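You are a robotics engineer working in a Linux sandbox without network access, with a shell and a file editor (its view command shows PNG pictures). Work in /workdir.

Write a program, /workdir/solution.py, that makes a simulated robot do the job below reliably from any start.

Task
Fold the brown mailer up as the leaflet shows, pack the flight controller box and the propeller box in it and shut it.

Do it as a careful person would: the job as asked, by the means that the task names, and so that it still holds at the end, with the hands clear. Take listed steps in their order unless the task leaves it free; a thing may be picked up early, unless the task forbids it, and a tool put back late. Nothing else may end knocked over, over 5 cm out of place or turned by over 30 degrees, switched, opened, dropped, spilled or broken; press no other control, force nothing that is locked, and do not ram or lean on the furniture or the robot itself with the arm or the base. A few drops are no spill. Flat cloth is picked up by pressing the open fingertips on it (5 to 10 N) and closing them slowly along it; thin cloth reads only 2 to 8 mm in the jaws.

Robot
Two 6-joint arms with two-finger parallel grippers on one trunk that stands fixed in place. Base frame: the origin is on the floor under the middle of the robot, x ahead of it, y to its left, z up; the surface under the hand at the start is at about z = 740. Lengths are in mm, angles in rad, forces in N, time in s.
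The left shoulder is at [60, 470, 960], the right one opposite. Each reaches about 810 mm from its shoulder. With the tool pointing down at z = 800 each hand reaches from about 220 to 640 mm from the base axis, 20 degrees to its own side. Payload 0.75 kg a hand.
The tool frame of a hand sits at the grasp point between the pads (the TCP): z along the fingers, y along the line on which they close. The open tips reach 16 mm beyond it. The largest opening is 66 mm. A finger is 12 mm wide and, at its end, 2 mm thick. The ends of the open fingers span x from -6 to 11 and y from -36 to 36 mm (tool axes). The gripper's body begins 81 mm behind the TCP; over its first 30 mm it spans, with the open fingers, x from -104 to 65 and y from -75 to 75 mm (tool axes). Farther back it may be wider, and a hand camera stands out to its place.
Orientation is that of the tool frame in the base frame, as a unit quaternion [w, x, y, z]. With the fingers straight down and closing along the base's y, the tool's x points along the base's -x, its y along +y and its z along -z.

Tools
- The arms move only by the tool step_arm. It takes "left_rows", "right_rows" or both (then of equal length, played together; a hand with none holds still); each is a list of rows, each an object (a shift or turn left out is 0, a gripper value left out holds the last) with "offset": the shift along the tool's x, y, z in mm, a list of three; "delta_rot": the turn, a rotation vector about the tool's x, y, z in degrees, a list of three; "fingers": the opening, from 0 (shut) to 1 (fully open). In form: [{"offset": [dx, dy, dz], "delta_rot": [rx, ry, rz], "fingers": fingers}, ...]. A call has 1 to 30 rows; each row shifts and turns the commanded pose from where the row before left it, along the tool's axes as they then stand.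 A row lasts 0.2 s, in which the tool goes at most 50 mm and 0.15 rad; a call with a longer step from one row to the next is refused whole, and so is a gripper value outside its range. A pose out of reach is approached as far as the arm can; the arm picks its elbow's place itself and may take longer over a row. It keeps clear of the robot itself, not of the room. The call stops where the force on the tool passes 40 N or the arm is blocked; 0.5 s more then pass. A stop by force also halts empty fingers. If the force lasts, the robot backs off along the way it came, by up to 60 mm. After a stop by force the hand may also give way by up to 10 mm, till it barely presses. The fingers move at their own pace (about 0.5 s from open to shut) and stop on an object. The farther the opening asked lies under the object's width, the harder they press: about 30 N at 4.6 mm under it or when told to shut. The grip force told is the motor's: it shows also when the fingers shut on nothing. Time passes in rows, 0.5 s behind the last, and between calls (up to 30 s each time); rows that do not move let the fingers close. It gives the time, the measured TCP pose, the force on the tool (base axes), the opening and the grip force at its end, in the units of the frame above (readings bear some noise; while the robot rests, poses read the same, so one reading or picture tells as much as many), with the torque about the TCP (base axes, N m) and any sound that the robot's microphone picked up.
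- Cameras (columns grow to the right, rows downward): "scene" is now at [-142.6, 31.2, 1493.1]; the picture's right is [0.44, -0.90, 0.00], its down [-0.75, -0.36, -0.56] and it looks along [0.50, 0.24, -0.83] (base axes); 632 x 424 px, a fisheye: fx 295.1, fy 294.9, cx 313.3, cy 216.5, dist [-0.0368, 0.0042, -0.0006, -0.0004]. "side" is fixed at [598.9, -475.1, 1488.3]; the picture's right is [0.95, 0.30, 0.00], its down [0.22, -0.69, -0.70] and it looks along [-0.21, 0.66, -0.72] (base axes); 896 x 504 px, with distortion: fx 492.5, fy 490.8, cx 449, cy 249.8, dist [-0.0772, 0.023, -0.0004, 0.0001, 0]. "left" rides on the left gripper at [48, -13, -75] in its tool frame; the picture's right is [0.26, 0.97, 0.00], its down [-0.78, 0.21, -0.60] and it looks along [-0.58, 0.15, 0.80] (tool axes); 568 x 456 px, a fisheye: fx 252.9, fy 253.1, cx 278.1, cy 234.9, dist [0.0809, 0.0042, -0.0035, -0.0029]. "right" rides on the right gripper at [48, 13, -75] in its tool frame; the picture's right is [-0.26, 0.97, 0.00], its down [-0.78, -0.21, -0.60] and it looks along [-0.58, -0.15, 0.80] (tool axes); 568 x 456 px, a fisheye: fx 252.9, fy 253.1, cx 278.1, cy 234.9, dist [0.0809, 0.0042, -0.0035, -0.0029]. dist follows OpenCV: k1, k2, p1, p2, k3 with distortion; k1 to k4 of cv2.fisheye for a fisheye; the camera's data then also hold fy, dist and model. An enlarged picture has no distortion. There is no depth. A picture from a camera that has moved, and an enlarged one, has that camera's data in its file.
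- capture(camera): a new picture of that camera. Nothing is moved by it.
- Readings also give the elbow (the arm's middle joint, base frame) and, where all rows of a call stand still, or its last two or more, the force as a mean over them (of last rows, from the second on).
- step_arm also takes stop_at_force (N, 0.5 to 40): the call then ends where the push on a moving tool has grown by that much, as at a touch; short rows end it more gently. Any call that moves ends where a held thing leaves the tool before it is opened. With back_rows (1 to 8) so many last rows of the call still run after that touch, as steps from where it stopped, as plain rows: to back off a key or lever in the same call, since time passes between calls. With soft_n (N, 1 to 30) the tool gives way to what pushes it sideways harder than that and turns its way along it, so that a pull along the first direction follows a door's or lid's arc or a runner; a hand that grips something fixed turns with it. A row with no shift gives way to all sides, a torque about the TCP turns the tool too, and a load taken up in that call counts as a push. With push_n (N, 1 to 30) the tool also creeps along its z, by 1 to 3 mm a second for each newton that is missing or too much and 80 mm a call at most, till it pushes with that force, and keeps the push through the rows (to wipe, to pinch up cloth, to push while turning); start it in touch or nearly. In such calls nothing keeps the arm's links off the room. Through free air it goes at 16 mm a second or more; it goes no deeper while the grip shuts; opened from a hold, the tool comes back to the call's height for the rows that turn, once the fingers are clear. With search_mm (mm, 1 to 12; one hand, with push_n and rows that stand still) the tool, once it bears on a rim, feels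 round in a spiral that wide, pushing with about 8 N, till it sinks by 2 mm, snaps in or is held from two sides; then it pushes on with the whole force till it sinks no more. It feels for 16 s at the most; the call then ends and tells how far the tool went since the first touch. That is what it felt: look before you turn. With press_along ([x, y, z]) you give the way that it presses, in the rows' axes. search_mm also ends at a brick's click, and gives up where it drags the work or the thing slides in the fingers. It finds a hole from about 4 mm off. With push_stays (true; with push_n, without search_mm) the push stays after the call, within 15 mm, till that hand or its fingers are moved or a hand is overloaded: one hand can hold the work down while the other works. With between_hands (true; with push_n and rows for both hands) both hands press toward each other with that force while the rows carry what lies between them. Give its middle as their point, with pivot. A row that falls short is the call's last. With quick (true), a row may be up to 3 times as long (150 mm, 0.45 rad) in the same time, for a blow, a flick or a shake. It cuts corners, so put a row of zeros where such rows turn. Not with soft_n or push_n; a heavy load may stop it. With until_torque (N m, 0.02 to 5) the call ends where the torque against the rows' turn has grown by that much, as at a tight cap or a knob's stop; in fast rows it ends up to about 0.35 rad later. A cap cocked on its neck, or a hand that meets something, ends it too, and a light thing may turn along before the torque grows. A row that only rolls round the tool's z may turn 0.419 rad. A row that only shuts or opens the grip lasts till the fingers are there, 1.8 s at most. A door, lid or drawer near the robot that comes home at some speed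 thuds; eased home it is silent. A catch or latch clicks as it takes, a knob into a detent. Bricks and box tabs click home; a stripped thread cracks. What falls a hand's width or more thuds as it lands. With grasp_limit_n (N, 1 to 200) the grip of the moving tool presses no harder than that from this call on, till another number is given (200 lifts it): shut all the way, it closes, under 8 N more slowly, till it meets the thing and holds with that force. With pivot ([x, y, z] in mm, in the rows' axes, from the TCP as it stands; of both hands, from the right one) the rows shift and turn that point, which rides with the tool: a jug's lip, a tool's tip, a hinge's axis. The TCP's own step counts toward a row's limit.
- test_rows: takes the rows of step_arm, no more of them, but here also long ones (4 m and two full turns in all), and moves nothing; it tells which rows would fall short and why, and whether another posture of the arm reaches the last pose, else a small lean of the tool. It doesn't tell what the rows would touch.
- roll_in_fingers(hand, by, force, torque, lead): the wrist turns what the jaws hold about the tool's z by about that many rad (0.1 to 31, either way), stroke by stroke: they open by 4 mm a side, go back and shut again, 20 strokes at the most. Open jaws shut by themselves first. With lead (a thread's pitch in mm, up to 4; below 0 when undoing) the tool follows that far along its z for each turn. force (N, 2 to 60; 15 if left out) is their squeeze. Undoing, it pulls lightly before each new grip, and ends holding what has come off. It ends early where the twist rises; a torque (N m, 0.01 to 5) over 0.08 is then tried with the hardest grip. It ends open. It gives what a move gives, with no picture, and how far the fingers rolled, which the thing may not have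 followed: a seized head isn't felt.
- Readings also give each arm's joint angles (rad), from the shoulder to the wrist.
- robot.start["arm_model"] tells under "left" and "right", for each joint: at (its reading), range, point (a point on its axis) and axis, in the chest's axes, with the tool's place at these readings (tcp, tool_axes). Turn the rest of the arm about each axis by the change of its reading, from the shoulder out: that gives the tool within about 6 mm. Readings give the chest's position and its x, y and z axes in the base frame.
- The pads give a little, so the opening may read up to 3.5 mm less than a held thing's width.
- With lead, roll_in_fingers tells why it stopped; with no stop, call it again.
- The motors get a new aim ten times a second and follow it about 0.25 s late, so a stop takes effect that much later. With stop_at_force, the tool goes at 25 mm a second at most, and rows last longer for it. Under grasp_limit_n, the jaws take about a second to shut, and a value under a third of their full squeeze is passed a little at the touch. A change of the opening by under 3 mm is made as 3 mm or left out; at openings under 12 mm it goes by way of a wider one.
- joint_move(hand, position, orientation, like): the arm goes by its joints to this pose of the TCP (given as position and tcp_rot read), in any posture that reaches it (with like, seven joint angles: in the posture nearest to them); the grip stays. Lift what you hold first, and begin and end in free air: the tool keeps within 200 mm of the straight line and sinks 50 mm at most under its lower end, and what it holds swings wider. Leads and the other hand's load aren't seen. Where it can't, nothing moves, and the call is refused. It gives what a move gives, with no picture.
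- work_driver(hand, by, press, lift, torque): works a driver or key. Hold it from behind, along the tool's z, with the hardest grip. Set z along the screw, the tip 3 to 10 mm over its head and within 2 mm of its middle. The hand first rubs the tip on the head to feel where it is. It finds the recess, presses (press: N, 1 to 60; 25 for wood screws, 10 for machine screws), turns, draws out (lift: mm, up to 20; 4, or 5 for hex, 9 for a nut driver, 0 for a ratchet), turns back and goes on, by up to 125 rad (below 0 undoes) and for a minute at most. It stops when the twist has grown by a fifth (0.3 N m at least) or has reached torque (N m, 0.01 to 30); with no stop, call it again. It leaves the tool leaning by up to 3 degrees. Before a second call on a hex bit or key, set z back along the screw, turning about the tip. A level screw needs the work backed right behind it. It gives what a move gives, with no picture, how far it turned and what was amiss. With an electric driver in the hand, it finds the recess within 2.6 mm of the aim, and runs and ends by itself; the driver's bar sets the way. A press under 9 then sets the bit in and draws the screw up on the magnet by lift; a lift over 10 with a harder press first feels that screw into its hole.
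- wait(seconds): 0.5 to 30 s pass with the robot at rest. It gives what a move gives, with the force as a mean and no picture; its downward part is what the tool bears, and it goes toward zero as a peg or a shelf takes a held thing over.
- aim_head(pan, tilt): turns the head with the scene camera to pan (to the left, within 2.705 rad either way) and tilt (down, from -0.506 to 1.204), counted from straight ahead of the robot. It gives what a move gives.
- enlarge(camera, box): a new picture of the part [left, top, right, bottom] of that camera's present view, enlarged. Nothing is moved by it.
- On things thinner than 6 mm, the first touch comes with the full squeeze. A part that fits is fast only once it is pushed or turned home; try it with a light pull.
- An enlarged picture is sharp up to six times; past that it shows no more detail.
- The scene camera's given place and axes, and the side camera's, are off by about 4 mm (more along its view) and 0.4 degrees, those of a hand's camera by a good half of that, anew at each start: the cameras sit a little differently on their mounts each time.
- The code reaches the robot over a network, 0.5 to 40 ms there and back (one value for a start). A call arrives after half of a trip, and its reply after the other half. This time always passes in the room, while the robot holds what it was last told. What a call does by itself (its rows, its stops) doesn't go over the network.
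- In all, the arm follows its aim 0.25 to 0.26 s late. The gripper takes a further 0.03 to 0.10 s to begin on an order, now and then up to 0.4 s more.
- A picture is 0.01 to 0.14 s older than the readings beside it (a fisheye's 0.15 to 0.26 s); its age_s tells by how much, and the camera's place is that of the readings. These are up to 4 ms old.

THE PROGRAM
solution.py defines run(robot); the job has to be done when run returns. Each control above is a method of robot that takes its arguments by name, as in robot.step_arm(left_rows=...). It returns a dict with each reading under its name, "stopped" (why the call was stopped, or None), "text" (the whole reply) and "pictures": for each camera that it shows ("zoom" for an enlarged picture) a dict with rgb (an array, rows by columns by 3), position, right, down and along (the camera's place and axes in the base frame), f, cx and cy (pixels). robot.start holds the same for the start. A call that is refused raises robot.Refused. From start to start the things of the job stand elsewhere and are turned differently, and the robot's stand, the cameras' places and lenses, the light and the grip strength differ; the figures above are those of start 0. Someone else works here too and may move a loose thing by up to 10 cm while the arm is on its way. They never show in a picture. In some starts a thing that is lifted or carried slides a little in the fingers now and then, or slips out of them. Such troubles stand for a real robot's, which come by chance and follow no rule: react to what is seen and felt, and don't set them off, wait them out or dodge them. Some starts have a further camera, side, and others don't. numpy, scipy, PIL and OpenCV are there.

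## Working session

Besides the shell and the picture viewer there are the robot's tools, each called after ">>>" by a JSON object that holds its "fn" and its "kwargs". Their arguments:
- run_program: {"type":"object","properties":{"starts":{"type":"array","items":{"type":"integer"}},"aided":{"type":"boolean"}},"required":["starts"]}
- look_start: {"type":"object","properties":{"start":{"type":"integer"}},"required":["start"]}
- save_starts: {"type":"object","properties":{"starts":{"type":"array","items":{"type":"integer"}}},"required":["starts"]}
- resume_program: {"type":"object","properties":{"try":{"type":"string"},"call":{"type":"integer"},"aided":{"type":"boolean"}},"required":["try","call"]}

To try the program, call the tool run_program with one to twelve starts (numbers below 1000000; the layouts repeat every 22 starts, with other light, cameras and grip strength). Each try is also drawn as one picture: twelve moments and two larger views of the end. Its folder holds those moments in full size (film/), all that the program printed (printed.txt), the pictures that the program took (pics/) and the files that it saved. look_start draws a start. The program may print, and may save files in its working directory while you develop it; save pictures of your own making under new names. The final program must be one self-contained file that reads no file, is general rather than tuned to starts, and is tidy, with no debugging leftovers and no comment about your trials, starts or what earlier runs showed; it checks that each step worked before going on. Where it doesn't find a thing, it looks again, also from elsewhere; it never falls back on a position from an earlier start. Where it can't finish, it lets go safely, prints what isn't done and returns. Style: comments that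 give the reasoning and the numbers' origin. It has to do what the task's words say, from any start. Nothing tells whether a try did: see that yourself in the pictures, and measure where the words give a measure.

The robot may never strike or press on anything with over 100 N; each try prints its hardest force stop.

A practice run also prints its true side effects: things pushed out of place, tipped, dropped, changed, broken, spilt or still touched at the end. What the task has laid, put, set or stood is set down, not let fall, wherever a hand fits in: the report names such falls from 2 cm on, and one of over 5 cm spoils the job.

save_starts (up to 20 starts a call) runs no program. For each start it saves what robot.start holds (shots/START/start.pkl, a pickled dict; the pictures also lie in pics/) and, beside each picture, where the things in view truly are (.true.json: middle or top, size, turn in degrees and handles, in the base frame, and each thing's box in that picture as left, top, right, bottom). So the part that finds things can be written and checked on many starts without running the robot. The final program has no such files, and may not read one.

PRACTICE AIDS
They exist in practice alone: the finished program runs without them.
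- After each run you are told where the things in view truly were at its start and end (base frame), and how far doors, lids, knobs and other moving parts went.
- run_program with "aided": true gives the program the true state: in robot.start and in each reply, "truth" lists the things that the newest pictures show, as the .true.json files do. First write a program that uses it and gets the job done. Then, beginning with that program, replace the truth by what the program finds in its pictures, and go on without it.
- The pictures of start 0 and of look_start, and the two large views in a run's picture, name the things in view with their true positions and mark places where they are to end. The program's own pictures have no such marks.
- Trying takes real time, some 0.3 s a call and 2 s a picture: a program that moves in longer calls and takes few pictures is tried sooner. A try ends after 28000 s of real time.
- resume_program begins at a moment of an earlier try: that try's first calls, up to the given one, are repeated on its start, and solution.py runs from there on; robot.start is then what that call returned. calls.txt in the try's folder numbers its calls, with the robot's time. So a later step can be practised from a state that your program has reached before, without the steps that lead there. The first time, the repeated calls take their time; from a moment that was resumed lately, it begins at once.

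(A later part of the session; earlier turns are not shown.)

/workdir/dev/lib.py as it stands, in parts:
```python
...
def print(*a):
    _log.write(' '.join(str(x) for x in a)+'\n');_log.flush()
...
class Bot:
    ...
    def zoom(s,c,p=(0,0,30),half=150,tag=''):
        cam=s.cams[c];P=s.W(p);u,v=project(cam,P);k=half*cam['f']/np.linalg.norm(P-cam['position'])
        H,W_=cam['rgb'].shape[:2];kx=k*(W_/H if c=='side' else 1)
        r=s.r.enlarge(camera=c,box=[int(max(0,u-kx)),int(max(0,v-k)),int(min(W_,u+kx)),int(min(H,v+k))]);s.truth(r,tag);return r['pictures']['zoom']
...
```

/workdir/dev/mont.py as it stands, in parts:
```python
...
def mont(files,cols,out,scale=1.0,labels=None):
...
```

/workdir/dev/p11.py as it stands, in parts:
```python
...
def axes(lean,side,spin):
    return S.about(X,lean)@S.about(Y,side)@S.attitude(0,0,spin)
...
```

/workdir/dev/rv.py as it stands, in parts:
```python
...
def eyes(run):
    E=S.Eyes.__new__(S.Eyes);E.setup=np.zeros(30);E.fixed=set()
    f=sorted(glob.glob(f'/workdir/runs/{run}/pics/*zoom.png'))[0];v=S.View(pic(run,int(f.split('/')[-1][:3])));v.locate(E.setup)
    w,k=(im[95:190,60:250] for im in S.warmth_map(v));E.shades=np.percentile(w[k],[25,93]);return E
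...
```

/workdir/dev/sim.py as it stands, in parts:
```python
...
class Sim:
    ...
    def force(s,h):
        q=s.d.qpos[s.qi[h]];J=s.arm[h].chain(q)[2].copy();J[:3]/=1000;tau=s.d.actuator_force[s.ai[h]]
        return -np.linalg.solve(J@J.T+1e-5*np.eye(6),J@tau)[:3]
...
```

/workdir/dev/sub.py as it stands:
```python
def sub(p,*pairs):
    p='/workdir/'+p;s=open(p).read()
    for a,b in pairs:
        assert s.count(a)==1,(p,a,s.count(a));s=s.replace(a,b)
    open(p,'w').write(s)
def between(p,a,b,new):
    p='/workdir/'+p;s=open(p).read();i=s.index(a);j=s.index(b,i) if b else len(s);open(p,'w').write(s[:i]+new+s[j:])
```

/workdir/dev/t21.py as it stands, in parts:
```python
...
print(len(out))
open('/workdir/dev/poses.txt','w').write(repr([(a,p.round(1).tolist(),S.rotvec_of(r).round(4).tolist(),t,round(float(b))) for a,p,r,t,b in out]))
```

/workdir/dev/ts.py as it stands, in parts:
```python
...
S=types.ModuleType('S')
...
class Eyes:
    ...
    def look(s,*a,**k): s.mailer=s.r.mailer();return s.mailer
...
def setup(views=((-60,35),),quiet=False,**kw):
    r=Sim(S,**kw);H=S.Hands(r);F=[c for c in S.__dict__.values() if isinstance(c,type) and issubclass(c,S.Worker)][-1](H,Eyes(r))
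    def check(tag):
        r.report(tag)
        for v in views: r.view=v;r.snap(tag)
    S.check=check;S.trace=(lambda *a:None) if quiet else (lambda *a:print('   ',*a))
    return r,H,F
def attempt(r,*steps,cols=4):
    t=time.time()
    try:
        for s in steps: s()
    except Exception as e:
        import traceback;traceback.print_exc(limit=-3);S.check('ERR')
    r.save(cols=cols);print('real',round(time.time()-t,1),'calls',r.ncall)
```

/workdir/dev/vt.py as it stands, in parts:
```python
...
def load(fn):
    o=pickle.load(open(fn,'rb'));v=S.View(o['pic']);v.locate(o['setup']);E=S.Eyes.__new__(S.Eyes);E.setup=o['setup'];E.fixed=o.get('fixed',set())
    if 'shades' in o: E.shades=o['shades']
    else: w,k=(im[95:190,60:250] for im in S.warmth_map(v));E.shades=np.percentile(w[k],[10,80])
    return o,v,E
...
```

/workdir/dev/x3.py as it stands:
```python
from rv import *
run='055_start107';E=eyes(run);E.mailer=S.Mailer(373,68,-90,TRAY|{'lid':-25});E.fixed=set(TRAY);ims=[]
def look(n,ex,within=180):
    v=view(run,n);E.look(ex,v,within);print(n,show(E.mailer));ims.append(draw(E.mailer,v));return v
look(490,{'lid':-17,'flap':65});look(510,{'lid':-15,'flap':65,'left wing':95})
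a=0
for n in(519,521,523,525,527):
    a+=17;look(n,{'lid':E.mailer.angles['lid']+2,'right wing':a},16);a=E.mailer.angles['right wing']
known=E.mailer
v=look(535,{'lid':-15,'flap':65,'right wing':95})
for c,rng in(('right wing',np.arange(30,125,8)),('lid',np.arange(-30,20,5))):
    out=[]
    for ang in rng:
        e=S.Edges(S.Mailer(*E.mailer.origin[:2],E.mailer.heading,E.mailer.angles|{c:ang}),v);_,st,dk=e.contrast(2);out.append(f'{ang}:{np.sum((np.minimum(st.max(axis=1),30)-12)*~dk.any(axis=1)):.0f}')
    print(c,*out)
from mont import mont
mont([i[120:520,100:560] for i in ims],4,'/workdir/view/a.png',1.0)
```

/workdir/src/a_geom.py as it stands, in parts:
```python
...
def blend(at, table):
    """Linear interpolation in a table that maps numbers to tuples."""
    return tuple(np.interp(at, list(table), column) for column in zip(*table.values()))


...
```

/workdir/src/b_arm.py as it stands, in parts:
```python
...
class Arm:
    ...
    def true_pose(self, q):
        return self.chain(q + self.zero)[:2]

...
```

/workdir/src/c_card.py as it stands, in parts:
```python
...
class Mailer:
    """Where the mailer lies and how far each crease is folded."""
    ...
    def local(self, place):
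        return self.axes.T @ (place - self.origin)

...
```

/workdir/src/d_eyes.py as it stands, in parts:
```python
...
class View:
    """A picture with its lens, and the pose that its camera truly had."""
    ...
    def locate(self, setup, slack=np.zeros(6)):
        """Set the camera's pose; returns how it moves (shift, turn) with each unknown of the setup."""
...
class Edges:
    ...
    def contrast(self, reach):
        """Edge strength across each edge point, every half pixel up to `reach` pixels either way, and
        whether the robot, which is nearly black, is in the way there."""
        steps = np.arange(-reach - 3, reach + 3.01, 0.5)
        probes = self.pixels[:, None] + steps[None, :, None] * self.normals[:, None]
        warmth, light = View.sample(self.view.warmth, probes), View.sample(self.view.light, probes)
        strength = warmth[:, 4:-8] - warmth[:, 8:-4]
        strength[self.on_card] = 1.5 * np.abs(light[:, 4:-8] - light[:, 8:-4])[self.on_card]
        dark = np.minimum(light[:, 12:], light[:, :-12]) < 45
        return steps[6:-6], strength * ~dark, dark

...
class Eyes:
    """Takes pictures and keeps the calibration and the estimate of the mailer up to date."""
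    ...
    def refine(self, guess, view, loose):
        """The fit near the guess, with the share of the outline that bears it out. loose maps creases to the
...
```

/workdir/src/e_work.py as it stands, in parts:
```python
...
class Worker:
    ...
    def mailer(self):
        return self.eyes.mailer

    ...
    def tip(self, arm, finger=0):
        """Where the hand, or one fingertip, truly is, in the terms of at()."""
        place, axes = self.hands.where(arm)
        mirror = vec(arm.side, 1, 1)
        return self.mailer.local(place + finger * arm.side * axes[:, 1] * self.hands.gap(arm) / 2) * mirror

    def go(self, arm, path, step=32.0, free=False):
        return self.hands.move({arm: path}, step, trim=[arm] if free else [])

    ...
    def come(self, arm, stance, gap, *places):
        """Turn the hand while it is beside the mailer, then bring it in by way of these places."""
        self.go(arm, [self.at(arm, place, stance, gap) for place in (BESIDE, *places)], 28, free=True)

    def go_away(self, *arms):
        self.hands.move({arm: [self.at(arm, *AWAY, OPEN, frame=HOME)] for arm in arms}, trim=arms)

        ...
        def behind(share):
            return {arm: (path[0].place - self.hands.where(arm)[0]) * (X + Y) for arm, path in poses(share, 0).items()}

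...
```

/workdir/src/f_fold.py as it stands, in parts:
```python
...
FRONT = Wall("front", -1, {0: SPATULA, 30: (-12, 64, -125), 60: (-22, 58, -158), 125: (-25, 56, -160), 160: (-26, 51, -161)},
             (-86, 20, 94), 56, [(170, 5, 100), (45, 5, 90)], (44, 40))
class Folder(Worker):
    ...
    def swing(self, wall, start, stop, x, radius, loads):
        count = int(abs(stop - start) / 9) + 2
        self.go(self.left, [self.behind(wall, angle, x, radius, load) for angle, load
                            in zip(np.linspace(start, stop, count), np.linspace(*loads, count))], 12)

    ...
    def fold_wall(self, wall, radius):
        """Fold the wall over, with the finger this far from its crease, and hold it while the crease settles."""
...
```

View /workdir/view/a.png

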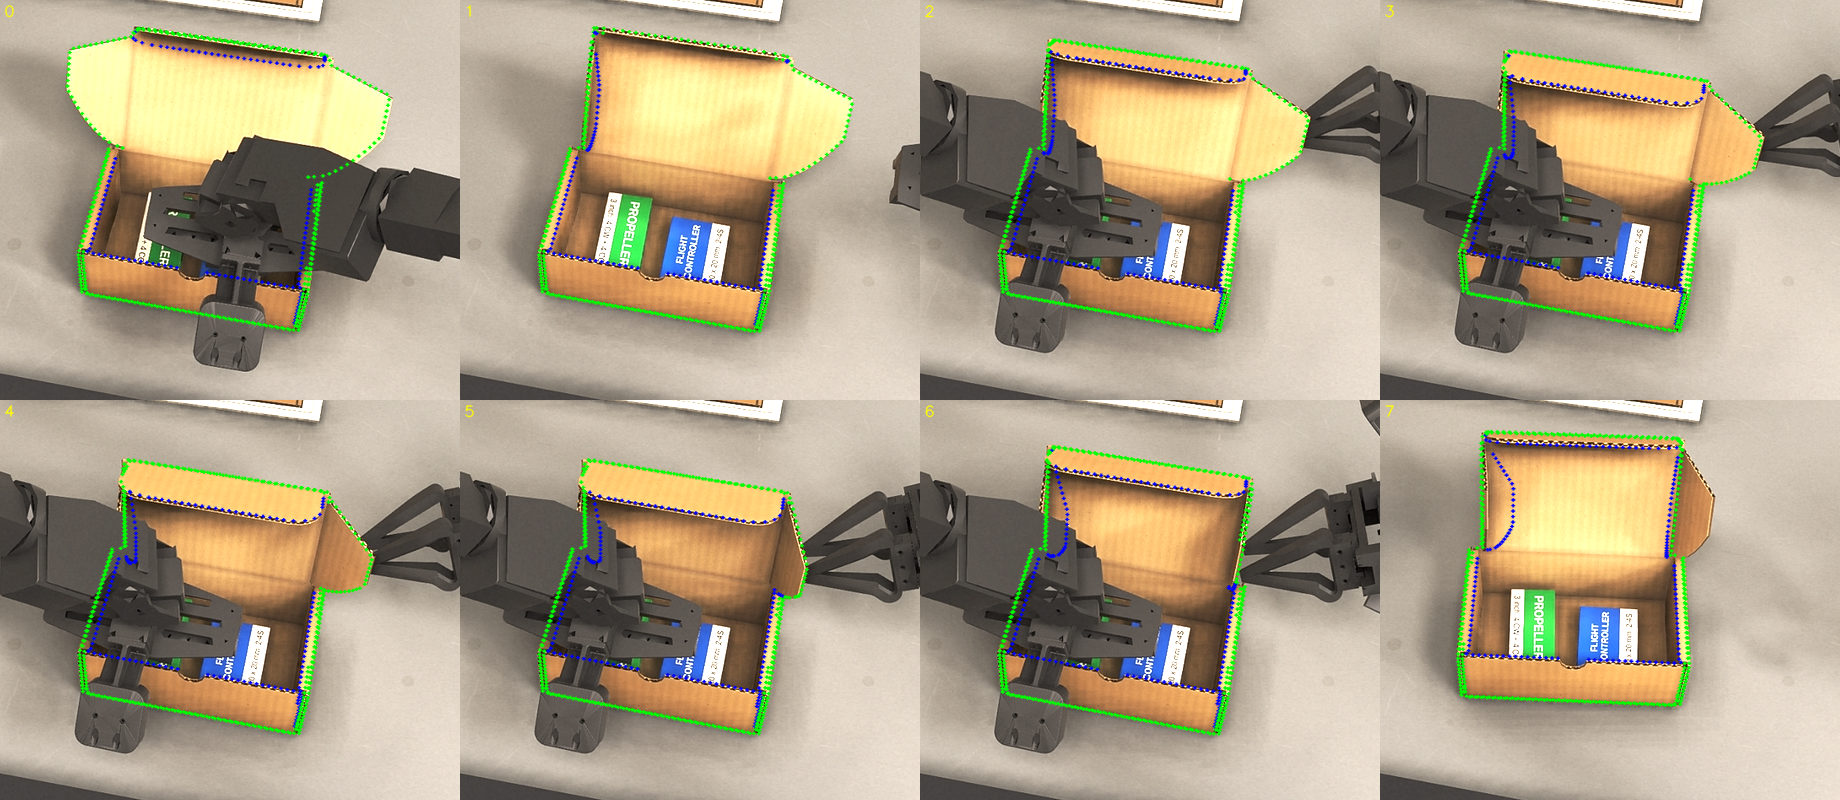

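```bash
cd /workdir; python3 - <<'EOF'
import cv2,numpy as np,sys,glob
sys.path.insert(0,'dev');from mont import mont
ims=[];lab=[]
for run,ns in(('055_start107',(523,525,527)),):
    for n in ns:
        im=cv2.imread(f'runs/{run}/pics/{n}_zoom.png');ims.append(cv2.convertScaleAbs(im[170:350,330:510],alpha=1.8));lab.append(n)
for s in (100,103,105):
    f=sorted(glob.glob(f'runs/055_start{s}/pics/*zoom.png'))[-3];im=cv2.imread(f);ims.append(cv2.convertScaleAbs(im[170:350,330:510],alpha=1.8));lab.append(f[9:17]+f[-12:-9])
mont(ims,3,'view/a.png',2.6,lab)
EOF
for s in 6 11 17 10 23 41 33 36 38 42 47 56; do echo "-- $s"; grep -E '^\[(w90|w140)\]' runs/054_start$s/log.txt | tail -2 | sed -E 's/ (L|R)(T|I)=[0-9]+//g; s/\| l [^|]*\|/|/' | cut -c1-150; grep -B0 '^wing' runs/054_start$s/log.txt | tail -1; done
```

```text
-- 6
[w90] M[370.0, 66.0, 741.0] y-90.0 t0 front=90 back=91 lid=-22 RW=90  | r [ 85 52 119] e[-3 -2 3] F[ 4 -4 2] g51
[w140] M[370.0, 66.0, 741.0] y-90.0 t0 front=90 back=90 lid=-32 flap=70 RW=130  | r [ 61 78 120] e[ 3 6 -0] F[ 5 -4 2] g30
wing -17.84 91.21 46.95
-- 11
[w90] M[379.0, 65.0, 741.0] y-91.0 t0 front=90 back=91 lid=-24 RW=97  | r [ 78 61 121] e[-1 2 2] F[ 5 -5 2] g48
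[w140] M[379.0, 65.0, 741.0] y-91.0 t0 front=90 back=90 lid=-32 flap=68 RW=128  | r [ 62 79 120] e[4 5 1] F[ 4 -5 2] g30
wing -20.07 100.53 39.14
-- 17
[w90] M[371.0, 68.0, 741.0] y-90.0 t0 front=90 back=91 RW=99  | r [ 78 36 113] e[-1 2 3] F[ 2 1 -3] g48
[w140] M[370.0, 68.0, 741.0] y-90.0 t0 front=90 back=90 lid=-8 flap=70 RW=127  | r [ 64 55 123] e[6 4 2] F[ 5 -4 3] g30
wing 3.41 100.32 41.02
-- 10
[w90] M[374.0, 65.0, 741.0] y-90.0 t0 front=90 back=91 lid=-17 RW=99  | r [ 77 51 118] e[-3 0 1] F[ 5 -3 2] g49
[w140] M[374.0, 65.0, 741.0] y-90.0 t0 front=90 back=90 lid=-26 flap=69 RW=131  | r [ 61 71 121] e[3 3 0] F[ 5 -6 1] g30
wing -14.54 100.72 43.01
-- 23
[w90] M[372.0, 72.0, 741.0] y-89.0 t0 front=90 back=91 RW=89  | r [ 85 47 116] e[-2 1 2] F[ 4 -3 2] g50
[w140] M[372.0, 72.0, 741.0] y-89.0 t0 front=90 back=90 lid=-22 flap=66 RW=124  | r [ 65 67 122] e[7 8 2] F[ 6 -4 2] g30
wing -5.1 89.75 37.45
-- 41
[w90] M[365.0, 67.0, 741.0] y-91.0 t0 front=90 back=91 lid=-15 RW=102  | r [ 75 50 118] e[-1 -1 1] F[ 4 -4 2] g48
[w140] M[365.0, 67.0, 741.0] y-91.0 t0 front=90 back=90 lid=-23 flap=70 RW=132  | r [ 61 68 120] e[ 3 2 -0] F[ 6 -6 1] g30
wing -12.11 103.41 41.11
-- 33
[w90] M[380.0, 66.0, 741.0] y-90.0 t0 front=90 back=91 lid=-24 RW=99  | r [ 75 59 121] e[-2 3 3] F[ 4 -5 2] g48
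[w140] M[380.0, 66.0, 741.0] y-90.0 t0 front=90 back=90 lid=-33 flap=69 RW=128  | r [ 61 79 121] e[3 6 1] F[ 6 -4 2] g30
wing -19.39 103.81 41.35
-- 36
[w90] M[371.0, 81.0, 741.0] y-93.0 t0 front=90 back=91 RW=94  | r [ 79 32 112] e[-3 -0 5] F[ 4 -2 1] g50
[w140] M[371.0, 81.0, 741.0] y-93.0 t0 front=90 back=90 lid=-6 flap=68 RW=131  | r [ 60 52 122] e[2 5 2] F[ 4 -4 2] g30
wing 6.16 97.74 42.33
-- 38
[w90] M[376.0, 66.0, 741.0] y-90.0 t0 front=90 back=91 lid=-21 RW=101  | r [ 76 57 119] e[-2 1 0] F[ 5 -4 2] g47
[w140] M[376.0, 66.0, 741.0] y-90.0 t0 front=90 back=89 lid=-31 flap=71 RW=128  | r [ 62 76 118] e[ 4 3 -2] F[ 5 -5 2] g30
wing -18.85 103.51 40.86
-- 42
[w90] M[374.0, 64.0, 741.0] y-89.0 t0 front=90 back=91 RW=84  | r [ 89 49 116] e[-4 -2 1] F[ 4 -4 2] g50
[w140] M[375.0, 64.0, 741.0] y-89.0 t0 front=90 back=90 lid=-28 flap=69 RW=126  | r [ 63 74 119] e[ 5 6 -1] F[ 5 -6 1] g30
wing -13.51 85.82 45.0
-- 47
[w90] M[370.0, 69.0, 741.0] y-90.0 t0 front=90 back=91 lid=-23 RW=86  | r [ 86 56 118] e[-2 -0 2] F[ 4 -2 0] g53
[w140] M[371.0, 69.0, 741.0] y-90.0 t0 front=90 back=90 lid=-33 flap=69 RW=124  | r [ 63 80 121] e[5 6 1] F[ 6 -5 1] g30
wing -19.27 89.73 44.88
-- 56
[w90] M[371.0, 73.0, 741.0] y-89.0 t0 front=90 back=91 lid=-20 RW=96  | r [ 80 57 120] e[-2 2 2] F[ 5 -4 2] g52
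[w140] M[371.0, 73.0, 741.0] y-89.0 t0 front=90 back=90 lid=-30 flap=70 RW=131  | r [ 61 77 120] e[ 3 8 -1] F[ 5 -6 2] g29
wing -14.84 97.68 39.7
```

View /workdir/view/a.png

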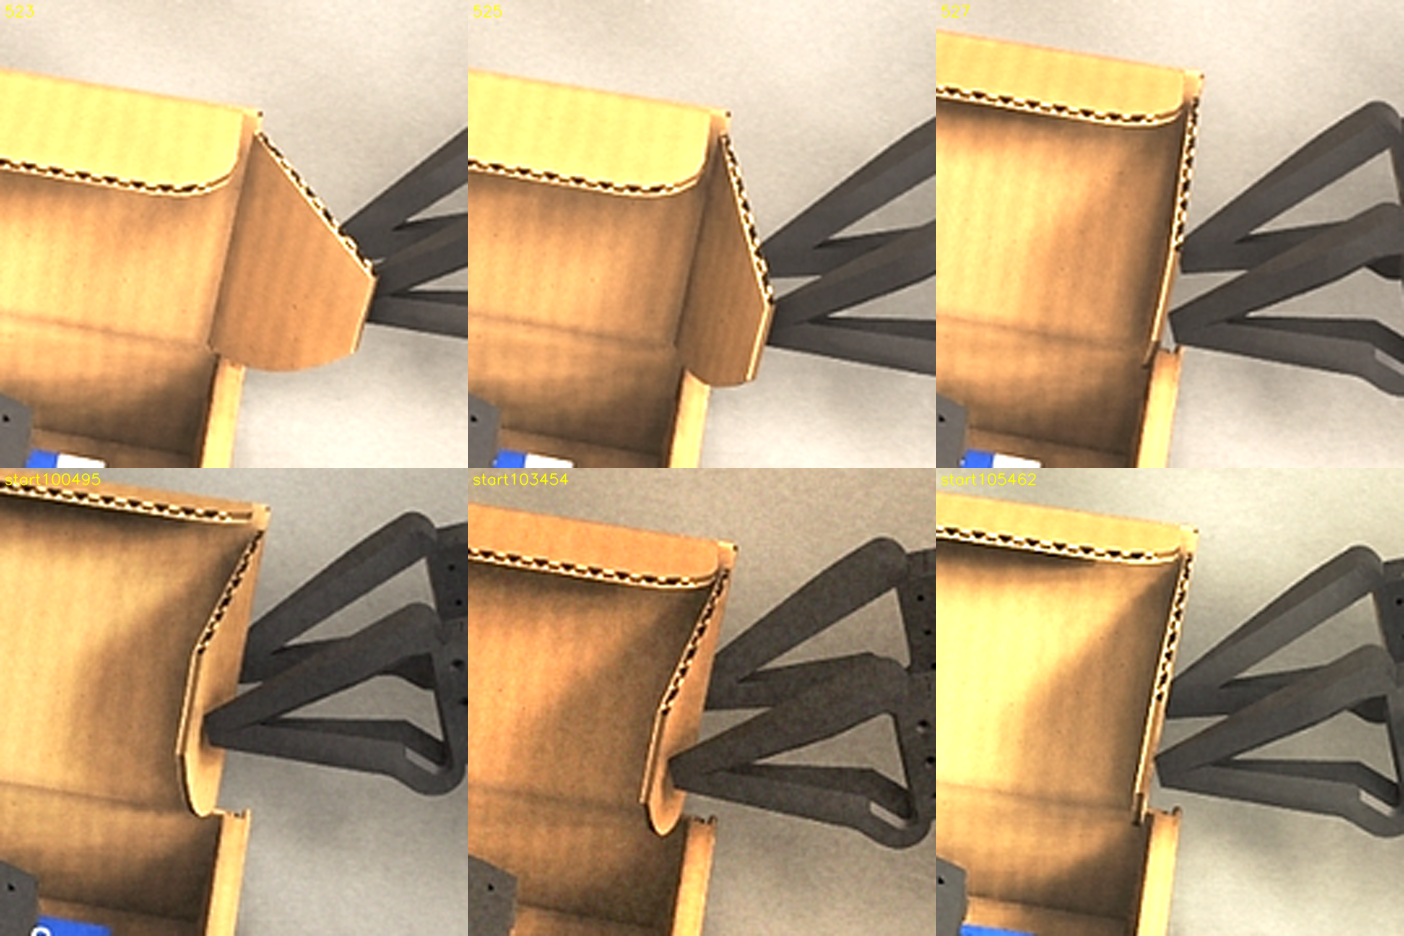

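```bash
cd /workdir; cat > dev/v4.py <<'EOF'
"""regression of refine() on check pictures with truth"""
from rv import *
import pickle,sys,collections
from multiprocessing import Pool
LOOSE={'wing':('lid','flap','left wing','right wing'),'before':('left wing','right wing'),'flap':('lid','flap'),'stand':('front','back','left front ear','left back ear','right front ear','right back ear'),'behind':('back','lid'),'in':('left wing',),'75':('back','lid')}
def one(f):
    o=pickle.load(open(f,'rb'))
    if o['tag'] not in LOOSE or not o['M']: return []
    E=S.Eyes.__new__(S.Eyes);E.setup,E.shades,E.fixed=o['setup'],o['shades'],o['fixed'];v=S.View(o['pic']);v.locate(E.setup)
    tr={c:a for c,a in o['ang'].items() if c in S.CREASES};ang=o['est'][3]|{c:(a if abs(a)>1.5 else 0.) for c,a in tr.items()}
    if o['tag']=='stand': ang|={c:92 for c in LOOSE['stand'][2:] if c not in tr}
    if o['tag'] in('wing','before') and 'left wing' not in tr: ang['left wing']=97
    loose={c:np.arange(-45.5,125,4) for c in LOOSE[o['tag']]}
    m,sh=E.refine(S.Mailer(*o['est'][:3],ang),v,loose)
    return [(o['tag'],c,m.angles[c]-tr[c],f[-22:]) for c in loose if c in tr]+[(o['tag'],'share',sh*100,''),(o['tag'],'xy',np.linalg.norm(m.origin[:2]-o['M']['centre'][:2]),'')]
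if __name__=='__main__':
    with Pool(8) as p: R=sum(p.map(one,sorted(glob.glob('/workdir/runs/05[24]_start*/obs*.pkl'))),[])
    G=collections.defaultdict(list)
    for t,c,e,f in R: G[t,S.ab(c)].append(e)
    for t in LOOSE: print(t,' | '.join(f'{c} n{len(e)} {np.median(e):.0f} [{min(e):.0f},{max(e):.0f}]' for (u,c),e in G.items() if u==t))
EOF
cd dev; nproc; time OMP_NUM_THREADS=1 python3 v4.py; cd ..; python3 - <<'EOF'
import sys;sys.path.insert(0,'/workdir/dev')
from sub import sub
sub('src/d_eyes.py',("""        strength = warmth[:, 4:-8] - warmth[:, 8:-4]
""","""        # Shade makes card darker but no less orange, so a shadow's edge is not taken for the outline.
        hue = warmth / (3 * light + 30)
        strength = (warmth[:, 4:-8] - warmth[:, 8:-4]) * (hue[:, 2:-10] - hue[:, 10:-2] > 0.04)
"""))
EOF
cd dev; OMP_NUM_THREADS=1 python3 v4.py; python3 x3.py
```

```text
2
wing lid n41 0 [-3,10] | share n44 58 [48,73] | xy n44 4 [0,8] | LW n22 1 [-2,14] | RW n6 -0 [-2,1]
before LW n12 2 [0,11] | share n12 72 [65,77] | xy n12 4 [1,10] | RW n3 1 [-2,39]
flap lid n22 -1 [-5,0] | share n22 65 [51,76] | xy n22 4 [1,7]
stand back n25 1 [1,2] | LBE n25 1 [-0,2] | RFE n25 0 [-2,2] | RBE n25 -2 [-137,2] | share n25 72 [65,81] | xy n25 4 [0,9] | LFE n4 1 [-1,4]
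behind back n53 1 [-4,3] | lid n53 -1 [-3,8] | share n53 74 [51,83] | xy n53 4 [0,10]
in LW n24 5 [-0,6] | share n24 80 [73,85] | xy n24 4 [1,9]
75 back n23 1 [0,3] | lid n18 -1 [-2,-0] | share n23 60 [51,74] | xy n23 4 [1,8]
wing lid n41 0 [-3,8] | share n44 59 [47,77] | xy n44 4 [0,8] | LW n22 0 [-10,6] | RW n6 -0 [-2,1]
before LW n12 1 [0,2] | share n12 70 [64,76] | xy n12 4 [1,8] | RW n3 1 [-2,41]
flap lid n22 -1 [-6,0] | share n22 62 [54,75] | xy n22 3 [1,8]
stand back n25 1 [0,2] | LBE n25 2 [-2,3] | RFE n25 0 [-2,3] | RBE n25 -2 [-125,9] | share n25 72 [58,78] | xy n25 3 [0,9] | LFE n4 1 [-1,3]
behind back n53 1 [-3,5] | lid n53 -1 [-6,7] | share n53 75 [51,82] | xy n53 4 [1,10]
in LW n24 1 [-1,2] | share n24 79 [74,85] | xy n24 4 [1,9]
75 back n23 1 [0,3] | lid n18 -1 [-3,-0] | share n23 60 [50,73] | xy n23 3 [0,8]
490 [367.  65.] -90 lid=-29 flap=84
510 [365.  63.] -90 lid=-22 flap=64 LW=107
519 [367.  63.] -90 lid=-15 flap=69 LW=106 RW=16
521 [367.  63.] -91 lid=-6 flap=69 LW=108 RW=30
523 [365.  63.] -91 flap=69 LW=105 RW=43
525 [365.  63.] -91 flap=69 LW=105 RW=68
527 [366.  63.] -91 lid=-10 flap=69 LW=105 RW=89
535 [375.  74.] -82 lid=-20 flap=73 LW=104 RW=66
right wing 30:5167 38:5182 46:5223 54:5310 62:5771 70:5642 78:5178 86:5091 94:5018 102:5192 110:4815 118:4754
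lid -30:3336 -25:4733 -20:5885 -15:3741 -10:3305 -5:2841 0:2592 5:2546 10:2349 15:2252
real	2m5.493s
user	4m5.855s
sys	0m0.929s
```

```bash
cd /workdir; cat > dev/t29.py <<'EOF'
from ts import *
import sys
base=dict(S.FRONT.stances)
for st,spot in eval(sys.argv[1]):
    S.FRONT=S.FRONT._replace(stances={k:v for k,v in base.items() if k<100}|st,spot=spot);print('==',st,spot)
    r,H,F=setup(pose=(374,84,-90),quiet=True,fixed=False,angles={'back':87,'lid':-27,'front':68,'left back ear':-40,'right back ear':-40},views=((-90,25),(180,20)));S.D=types.SimpleNamespace(stage=lambda n:0)
    for n in('lid','flap'): r.m.dof_armature[r.m.joint(n).dofadr[0]]=5e-5
    rep=r.report
    def report(tag):
        if tag in('158','done'): rep(tag);a=F.left;print('      tip',F.tip(a,-1).round(),'e',(F.tip(a)-F.mailer.local(a.true_pose(a.q)[0])*[-1,1,1]).round(),'F',(F.mailer.axes.T@r.force('left')).round())
    r.report=report
    F.go_away(*F.arms)
    attempt(r,lambda:F.fold_wall(S.FRONT,53),lambda:S.check('done'),cols=4)
EOF
cd dev; timeout 500 python3 t29.py "[({125:(-25,56,-160),160:(-26,51,-161)},(38,34)),({125:(-25,56,-160),160:(-26,51,-161)},(44,40)),({100:(-25,55,-160),135:(-30,38,-160),160:(-30,32,-160)},(40,38)),({100:(-25,55,-160),135:(-50,40,-160),160:(-55,36,-160)},(40,38))]"
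```

```text
== {125: (-25, 56, -160), 160: (-26, 51, -161)} (38, 34)
[158] t34 M(378,80,-96) tilt0 front=149/90 back=83/87 lid=-27/-27 LFE=-38/-14 LBE=-26/-26 RFE=-60/-34 RBE=-26/-26
      hits right f~base 124.6, left f~front 143.0, right f~front 97.8, left f~left front ear 7.1
      tip [ 60. -13.  27.] e [-6. -5.  5.] F [-11. -14.  45.]
[done] t44 M(378,80,-96) tilt0 front=90/90 back=83/87 lid=-27/-27 LFE=-16/-16 LBE=-26/-26 RFE=-26/-26 RBE=-26/-26
      hits right f~base 15.0, left f~front 29.0, left f~left front ear 5.4, right f~front 13.3
      tip [237. -28.  98.] e [ 0.  0. -0.] F [  2.   2. -16.]
real 8.1 calls 14
== {125: (-25, 56, -160), 160: (-26, 51, -161)} (44, 40)
[158] t34 M(380,81,-95) tilt0 front=149/90 back=83/87 lid=-27/-27 LFE=-37/-13 LBE=-26/-26 RFE=-60/-34 RBE=-26/-26
      hits right f~base 49.5, left f~front 52.7, left f~left front ear 7.0
      tip [ 61. -13.  27.] e [-5. -5.  5.] F [-12. -16.  46.]
[done] t44 M(380,81,-95) tilt0 front=90/90 back=83/87 lid=-27/-27 LFE=-13/-13 LBE=-26/-26 RFE=-26/-26 RBE=-26/-26
      hits right f~base 7.5, left f~front 30.6, left f~left front ear 5.4, right f~front 4.1
      tip [237. -28.  98.] e [ 0.  0. -0.] F [  2.   2. -16.]
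real 7.3 calls 14
== {100: (-25, 55, -160), 135: (-30, 38, -160), 160: (-30, 32, -160)} (40, 38)
[158] t35 M(381,81,-97) tilt0 front=152/91 back=83/87 lid=-27/-27 LFE=-59/-27 LBE=-26/-26 RFE=-66/-34 RBE=-26/-26
      hits right f~base 34.9, left f~front 46.7, left f~left front ear 10.0
      tip [ 63. -12.  22.] e [-3. -4.  0.] F [ -9. -12.  33.]
[done] t45 M(381,81,-97) tilt0 front=91/91 back=83/87 lid=-27/-27 LFE=-26/-26 LBE=-26/-26 RFE=-26/-26 RBE=-26/-26
      hits right f~base 15.2, left f~front 17.8, right f~front 11.3, left f~left front ear 3.0
      tip [237. -28.  98.] e [ 0.  0. -0.] F [  2.   2. -16.]
real 8.1 calls 14
== {100: (-25, 55, -160), 135: (-50, 40, -160), 160: (-55, 36, -160)} (40, 38)
real 3.9 calls 8Traceback (most recent call last):
  File "/workdir/src/e_work.py", line 50, in go
    return self.hands.move({arm: path}, step, trim=[arm] if free else [])
           ~~~~~~~~~~~~~~~^^^^^^^^^^^^^^^^^^^^^^^^^^^^^^^^^^^^^^^^^^^^^^^
  File "/workdir/src/b_arm.py", line 184, in move
    arm.way_to(pose, [1])
    ~~~~~~~~~~^^^^^^^^^^^
  File "/workdir/src/b_arm.py", line 152, in way_to
    raise Snag(f"the {self.name} hand cannot reach {np.round(pose.place)}")
S.Snag: the left hand cannot reach [360. 147. 797.]
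```

View /workdir/view/s.png

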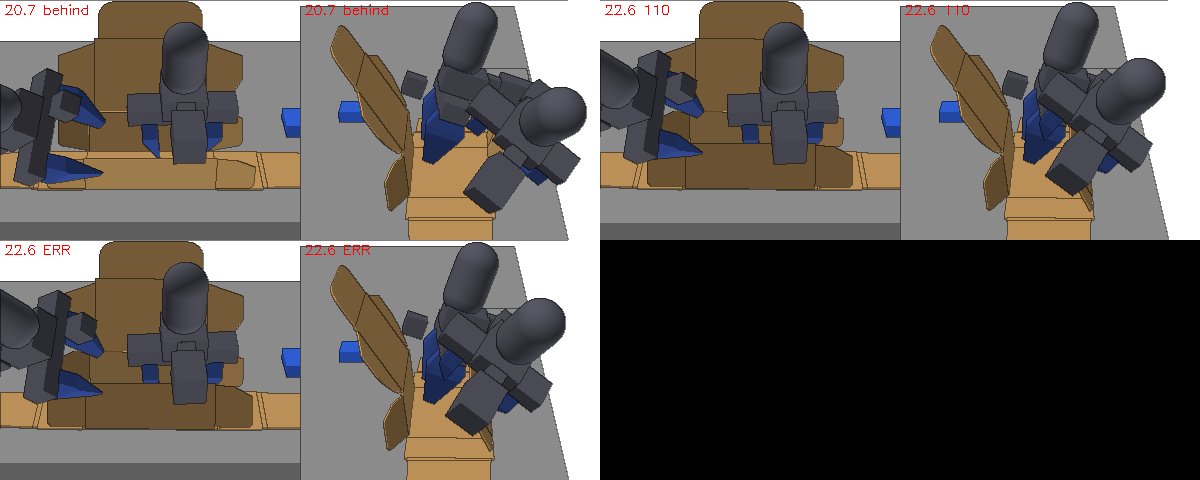

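```bash
cd /workdir; cat > dev/t30.py <<'EOF'
from ts import *
import sys
for name,ang,ajars in(('back',{'back':84,'lid':-28,'left back ear':-45,'right back ear':-45},(58,42,36,30)),('back',{'back':86,'lid':-20,'left back ear':-45,'right back ear':-45},(36,30)),('front',{'back':87,'lid':-28,'front':82,'left front ear':-18},(58,48))):
  for ajar in ajars:
    wall=S.BACK if name=='back' else S.FRONT;radius=59 if name=='back' else 53
    r,H,F=setup(pose=(380,84,-90),quiet=True,angles=ang,views=((-90,25),(180,20)));print('==',name,ajar)
    for n in('lid','flap'): r.m.dof_armature[r.m.joint(n).dofadr[0]]=5e-5
    r.rest[r.rest>80]+=5 if name=='back' else 0
    F.go_away(*F.arms);F.eyes.look()
    def f():
        F.come(F.left,S.blend(ajar,wall.stances),S.OPEN);F.go(F.left,[F.behind(wall,ajar,x,radius) for x in(185,66)],16,free=True);S.check('behind')
        F.swing(wall,ajar+8,110,66,radius,(0.6,1));S.check('110')
    attempt(r,f)
EOF
cd dev; timeout 500 python3 t30.py | grep -v ^real
```

```text
== back 58
[behind] t10 M(380,84,-90) tilt0 back=86/89 lid=-28/-27 LBE=-26/-26 RBE=-26/-26
      NEAR left rail~left wing 10
[110] t13 M(380,84,-90) tilt0 back=115/89 lid=-26/-26 LBE=-26/-26 RBE=-26/-26
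      hits left rail~left wing 5.8, left f~back 1.2
      NEAR left rail~left wing -0
== back 42
[behind] t10 M(380,84,-90) tilt0 back=86/89 lid=-28/-27 LBE=-26/-26 RBE=-26/-26
      NEAR left rail~left wing 1
[110] t14 M(380,84,-90) tilt0 back=115/89 lid=-26/-26 LBE=-26/-26 RBE=-26/-26
      hits left rail~left wing 5.7, left f~back 1.2
      NEAR left rail~left wing 0
== back 36
[behind] t10 M(380,84,-90) tilt0 back=110/89 lid=-16/-19 LBE=-26/-26 LW=-16/-20 RBE=-26/-26
      hits left f~left wing 14.0, left rail~left wing 0.9
      NEAR left rail~table 12, left rail~left wing -0
[110] t14 M(380,84,-90) tilt0 back=139/89 lid=2/-7 LBE=-29/-26 LW=21/3 RBE=-29/-26
      hits left rail~left wing 5.4, left f~left wing 3.7, left f~lid 1.7
      NEAR left rail~left wing 1
== back 30
[behind] t10 M(380,84,-90) tilt0 back=102/89 lid=-19/-21 LBE=-26/-26 RBE=-26/-26
      hits left f~left wing 10.9
      NEAR left rail~table 0, left rail~left wing 1
[110] t14 M(380,84,-90) tilt0 back=140/89 lid=8/-5 LBE=-32/-26 LW=7/0 RBE=-32/-26
      hits left f~left wing 3.7, left f~lid 1.8
      NEAR left rail~left wing 2
== back 36
[behind] t10 M(380,84,-90) tilt0 back=102/91 lid=-19/-20 LBE=-26/-26 LW=13/11 RBE=-26/-26
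      hits left f~left wing 13.8
      NEAR left rail~table 10, left rail~left wing 3
[110] t14 M(380,84,-90) tilt0 back=138/91 lid=-6/-12 LBE=-28/-26 LW=26/11 RBE=-28/-26
      hits left f~left wing 2.8, left f~lid 1.7
      NEAR left rail~left wing 5
== back 30
[behind] t10 M(380,84,-90) tilt0 back=102/91 lid=-19/-20 LBE=-26/-26 RBE=-26/-26
      hits left f~left wing 23.5
      NEAR left rail~table 0, left rail~left wing 0
[110] t14 M(380,84,-90) tilt0 back=140/91 lid=6/-6 LBE=-33/-26 LW=5/0 RBE=-33/-26
      hits left f~left wing 4.2, left f~lid 1.8
      NEAR left rail~left wing 2
== front 58
[behind] t10 M(380,84,-90) tilt0 front=82/82 back=84/87 lid=-28/-27 LFE=-18/-18
[110] t11 M(380,84,-90) tilt0 front=119/82 back=84/87 lid=-28/-27 LFE=-18/-18
      hits left f~front 1.7
== front 48
[behind] t9 M(380,84,-90) tilt0 front=82/82 back=84/87 lid=-28/-27 LFE=-18/-18
[110] t12 M(380,84,-90) tilt0 front=119/82 back=84/87 lid=-28/-27 LFE=-18/-18
      hits left f~left front ear 0.0, left f~front 1.7
```

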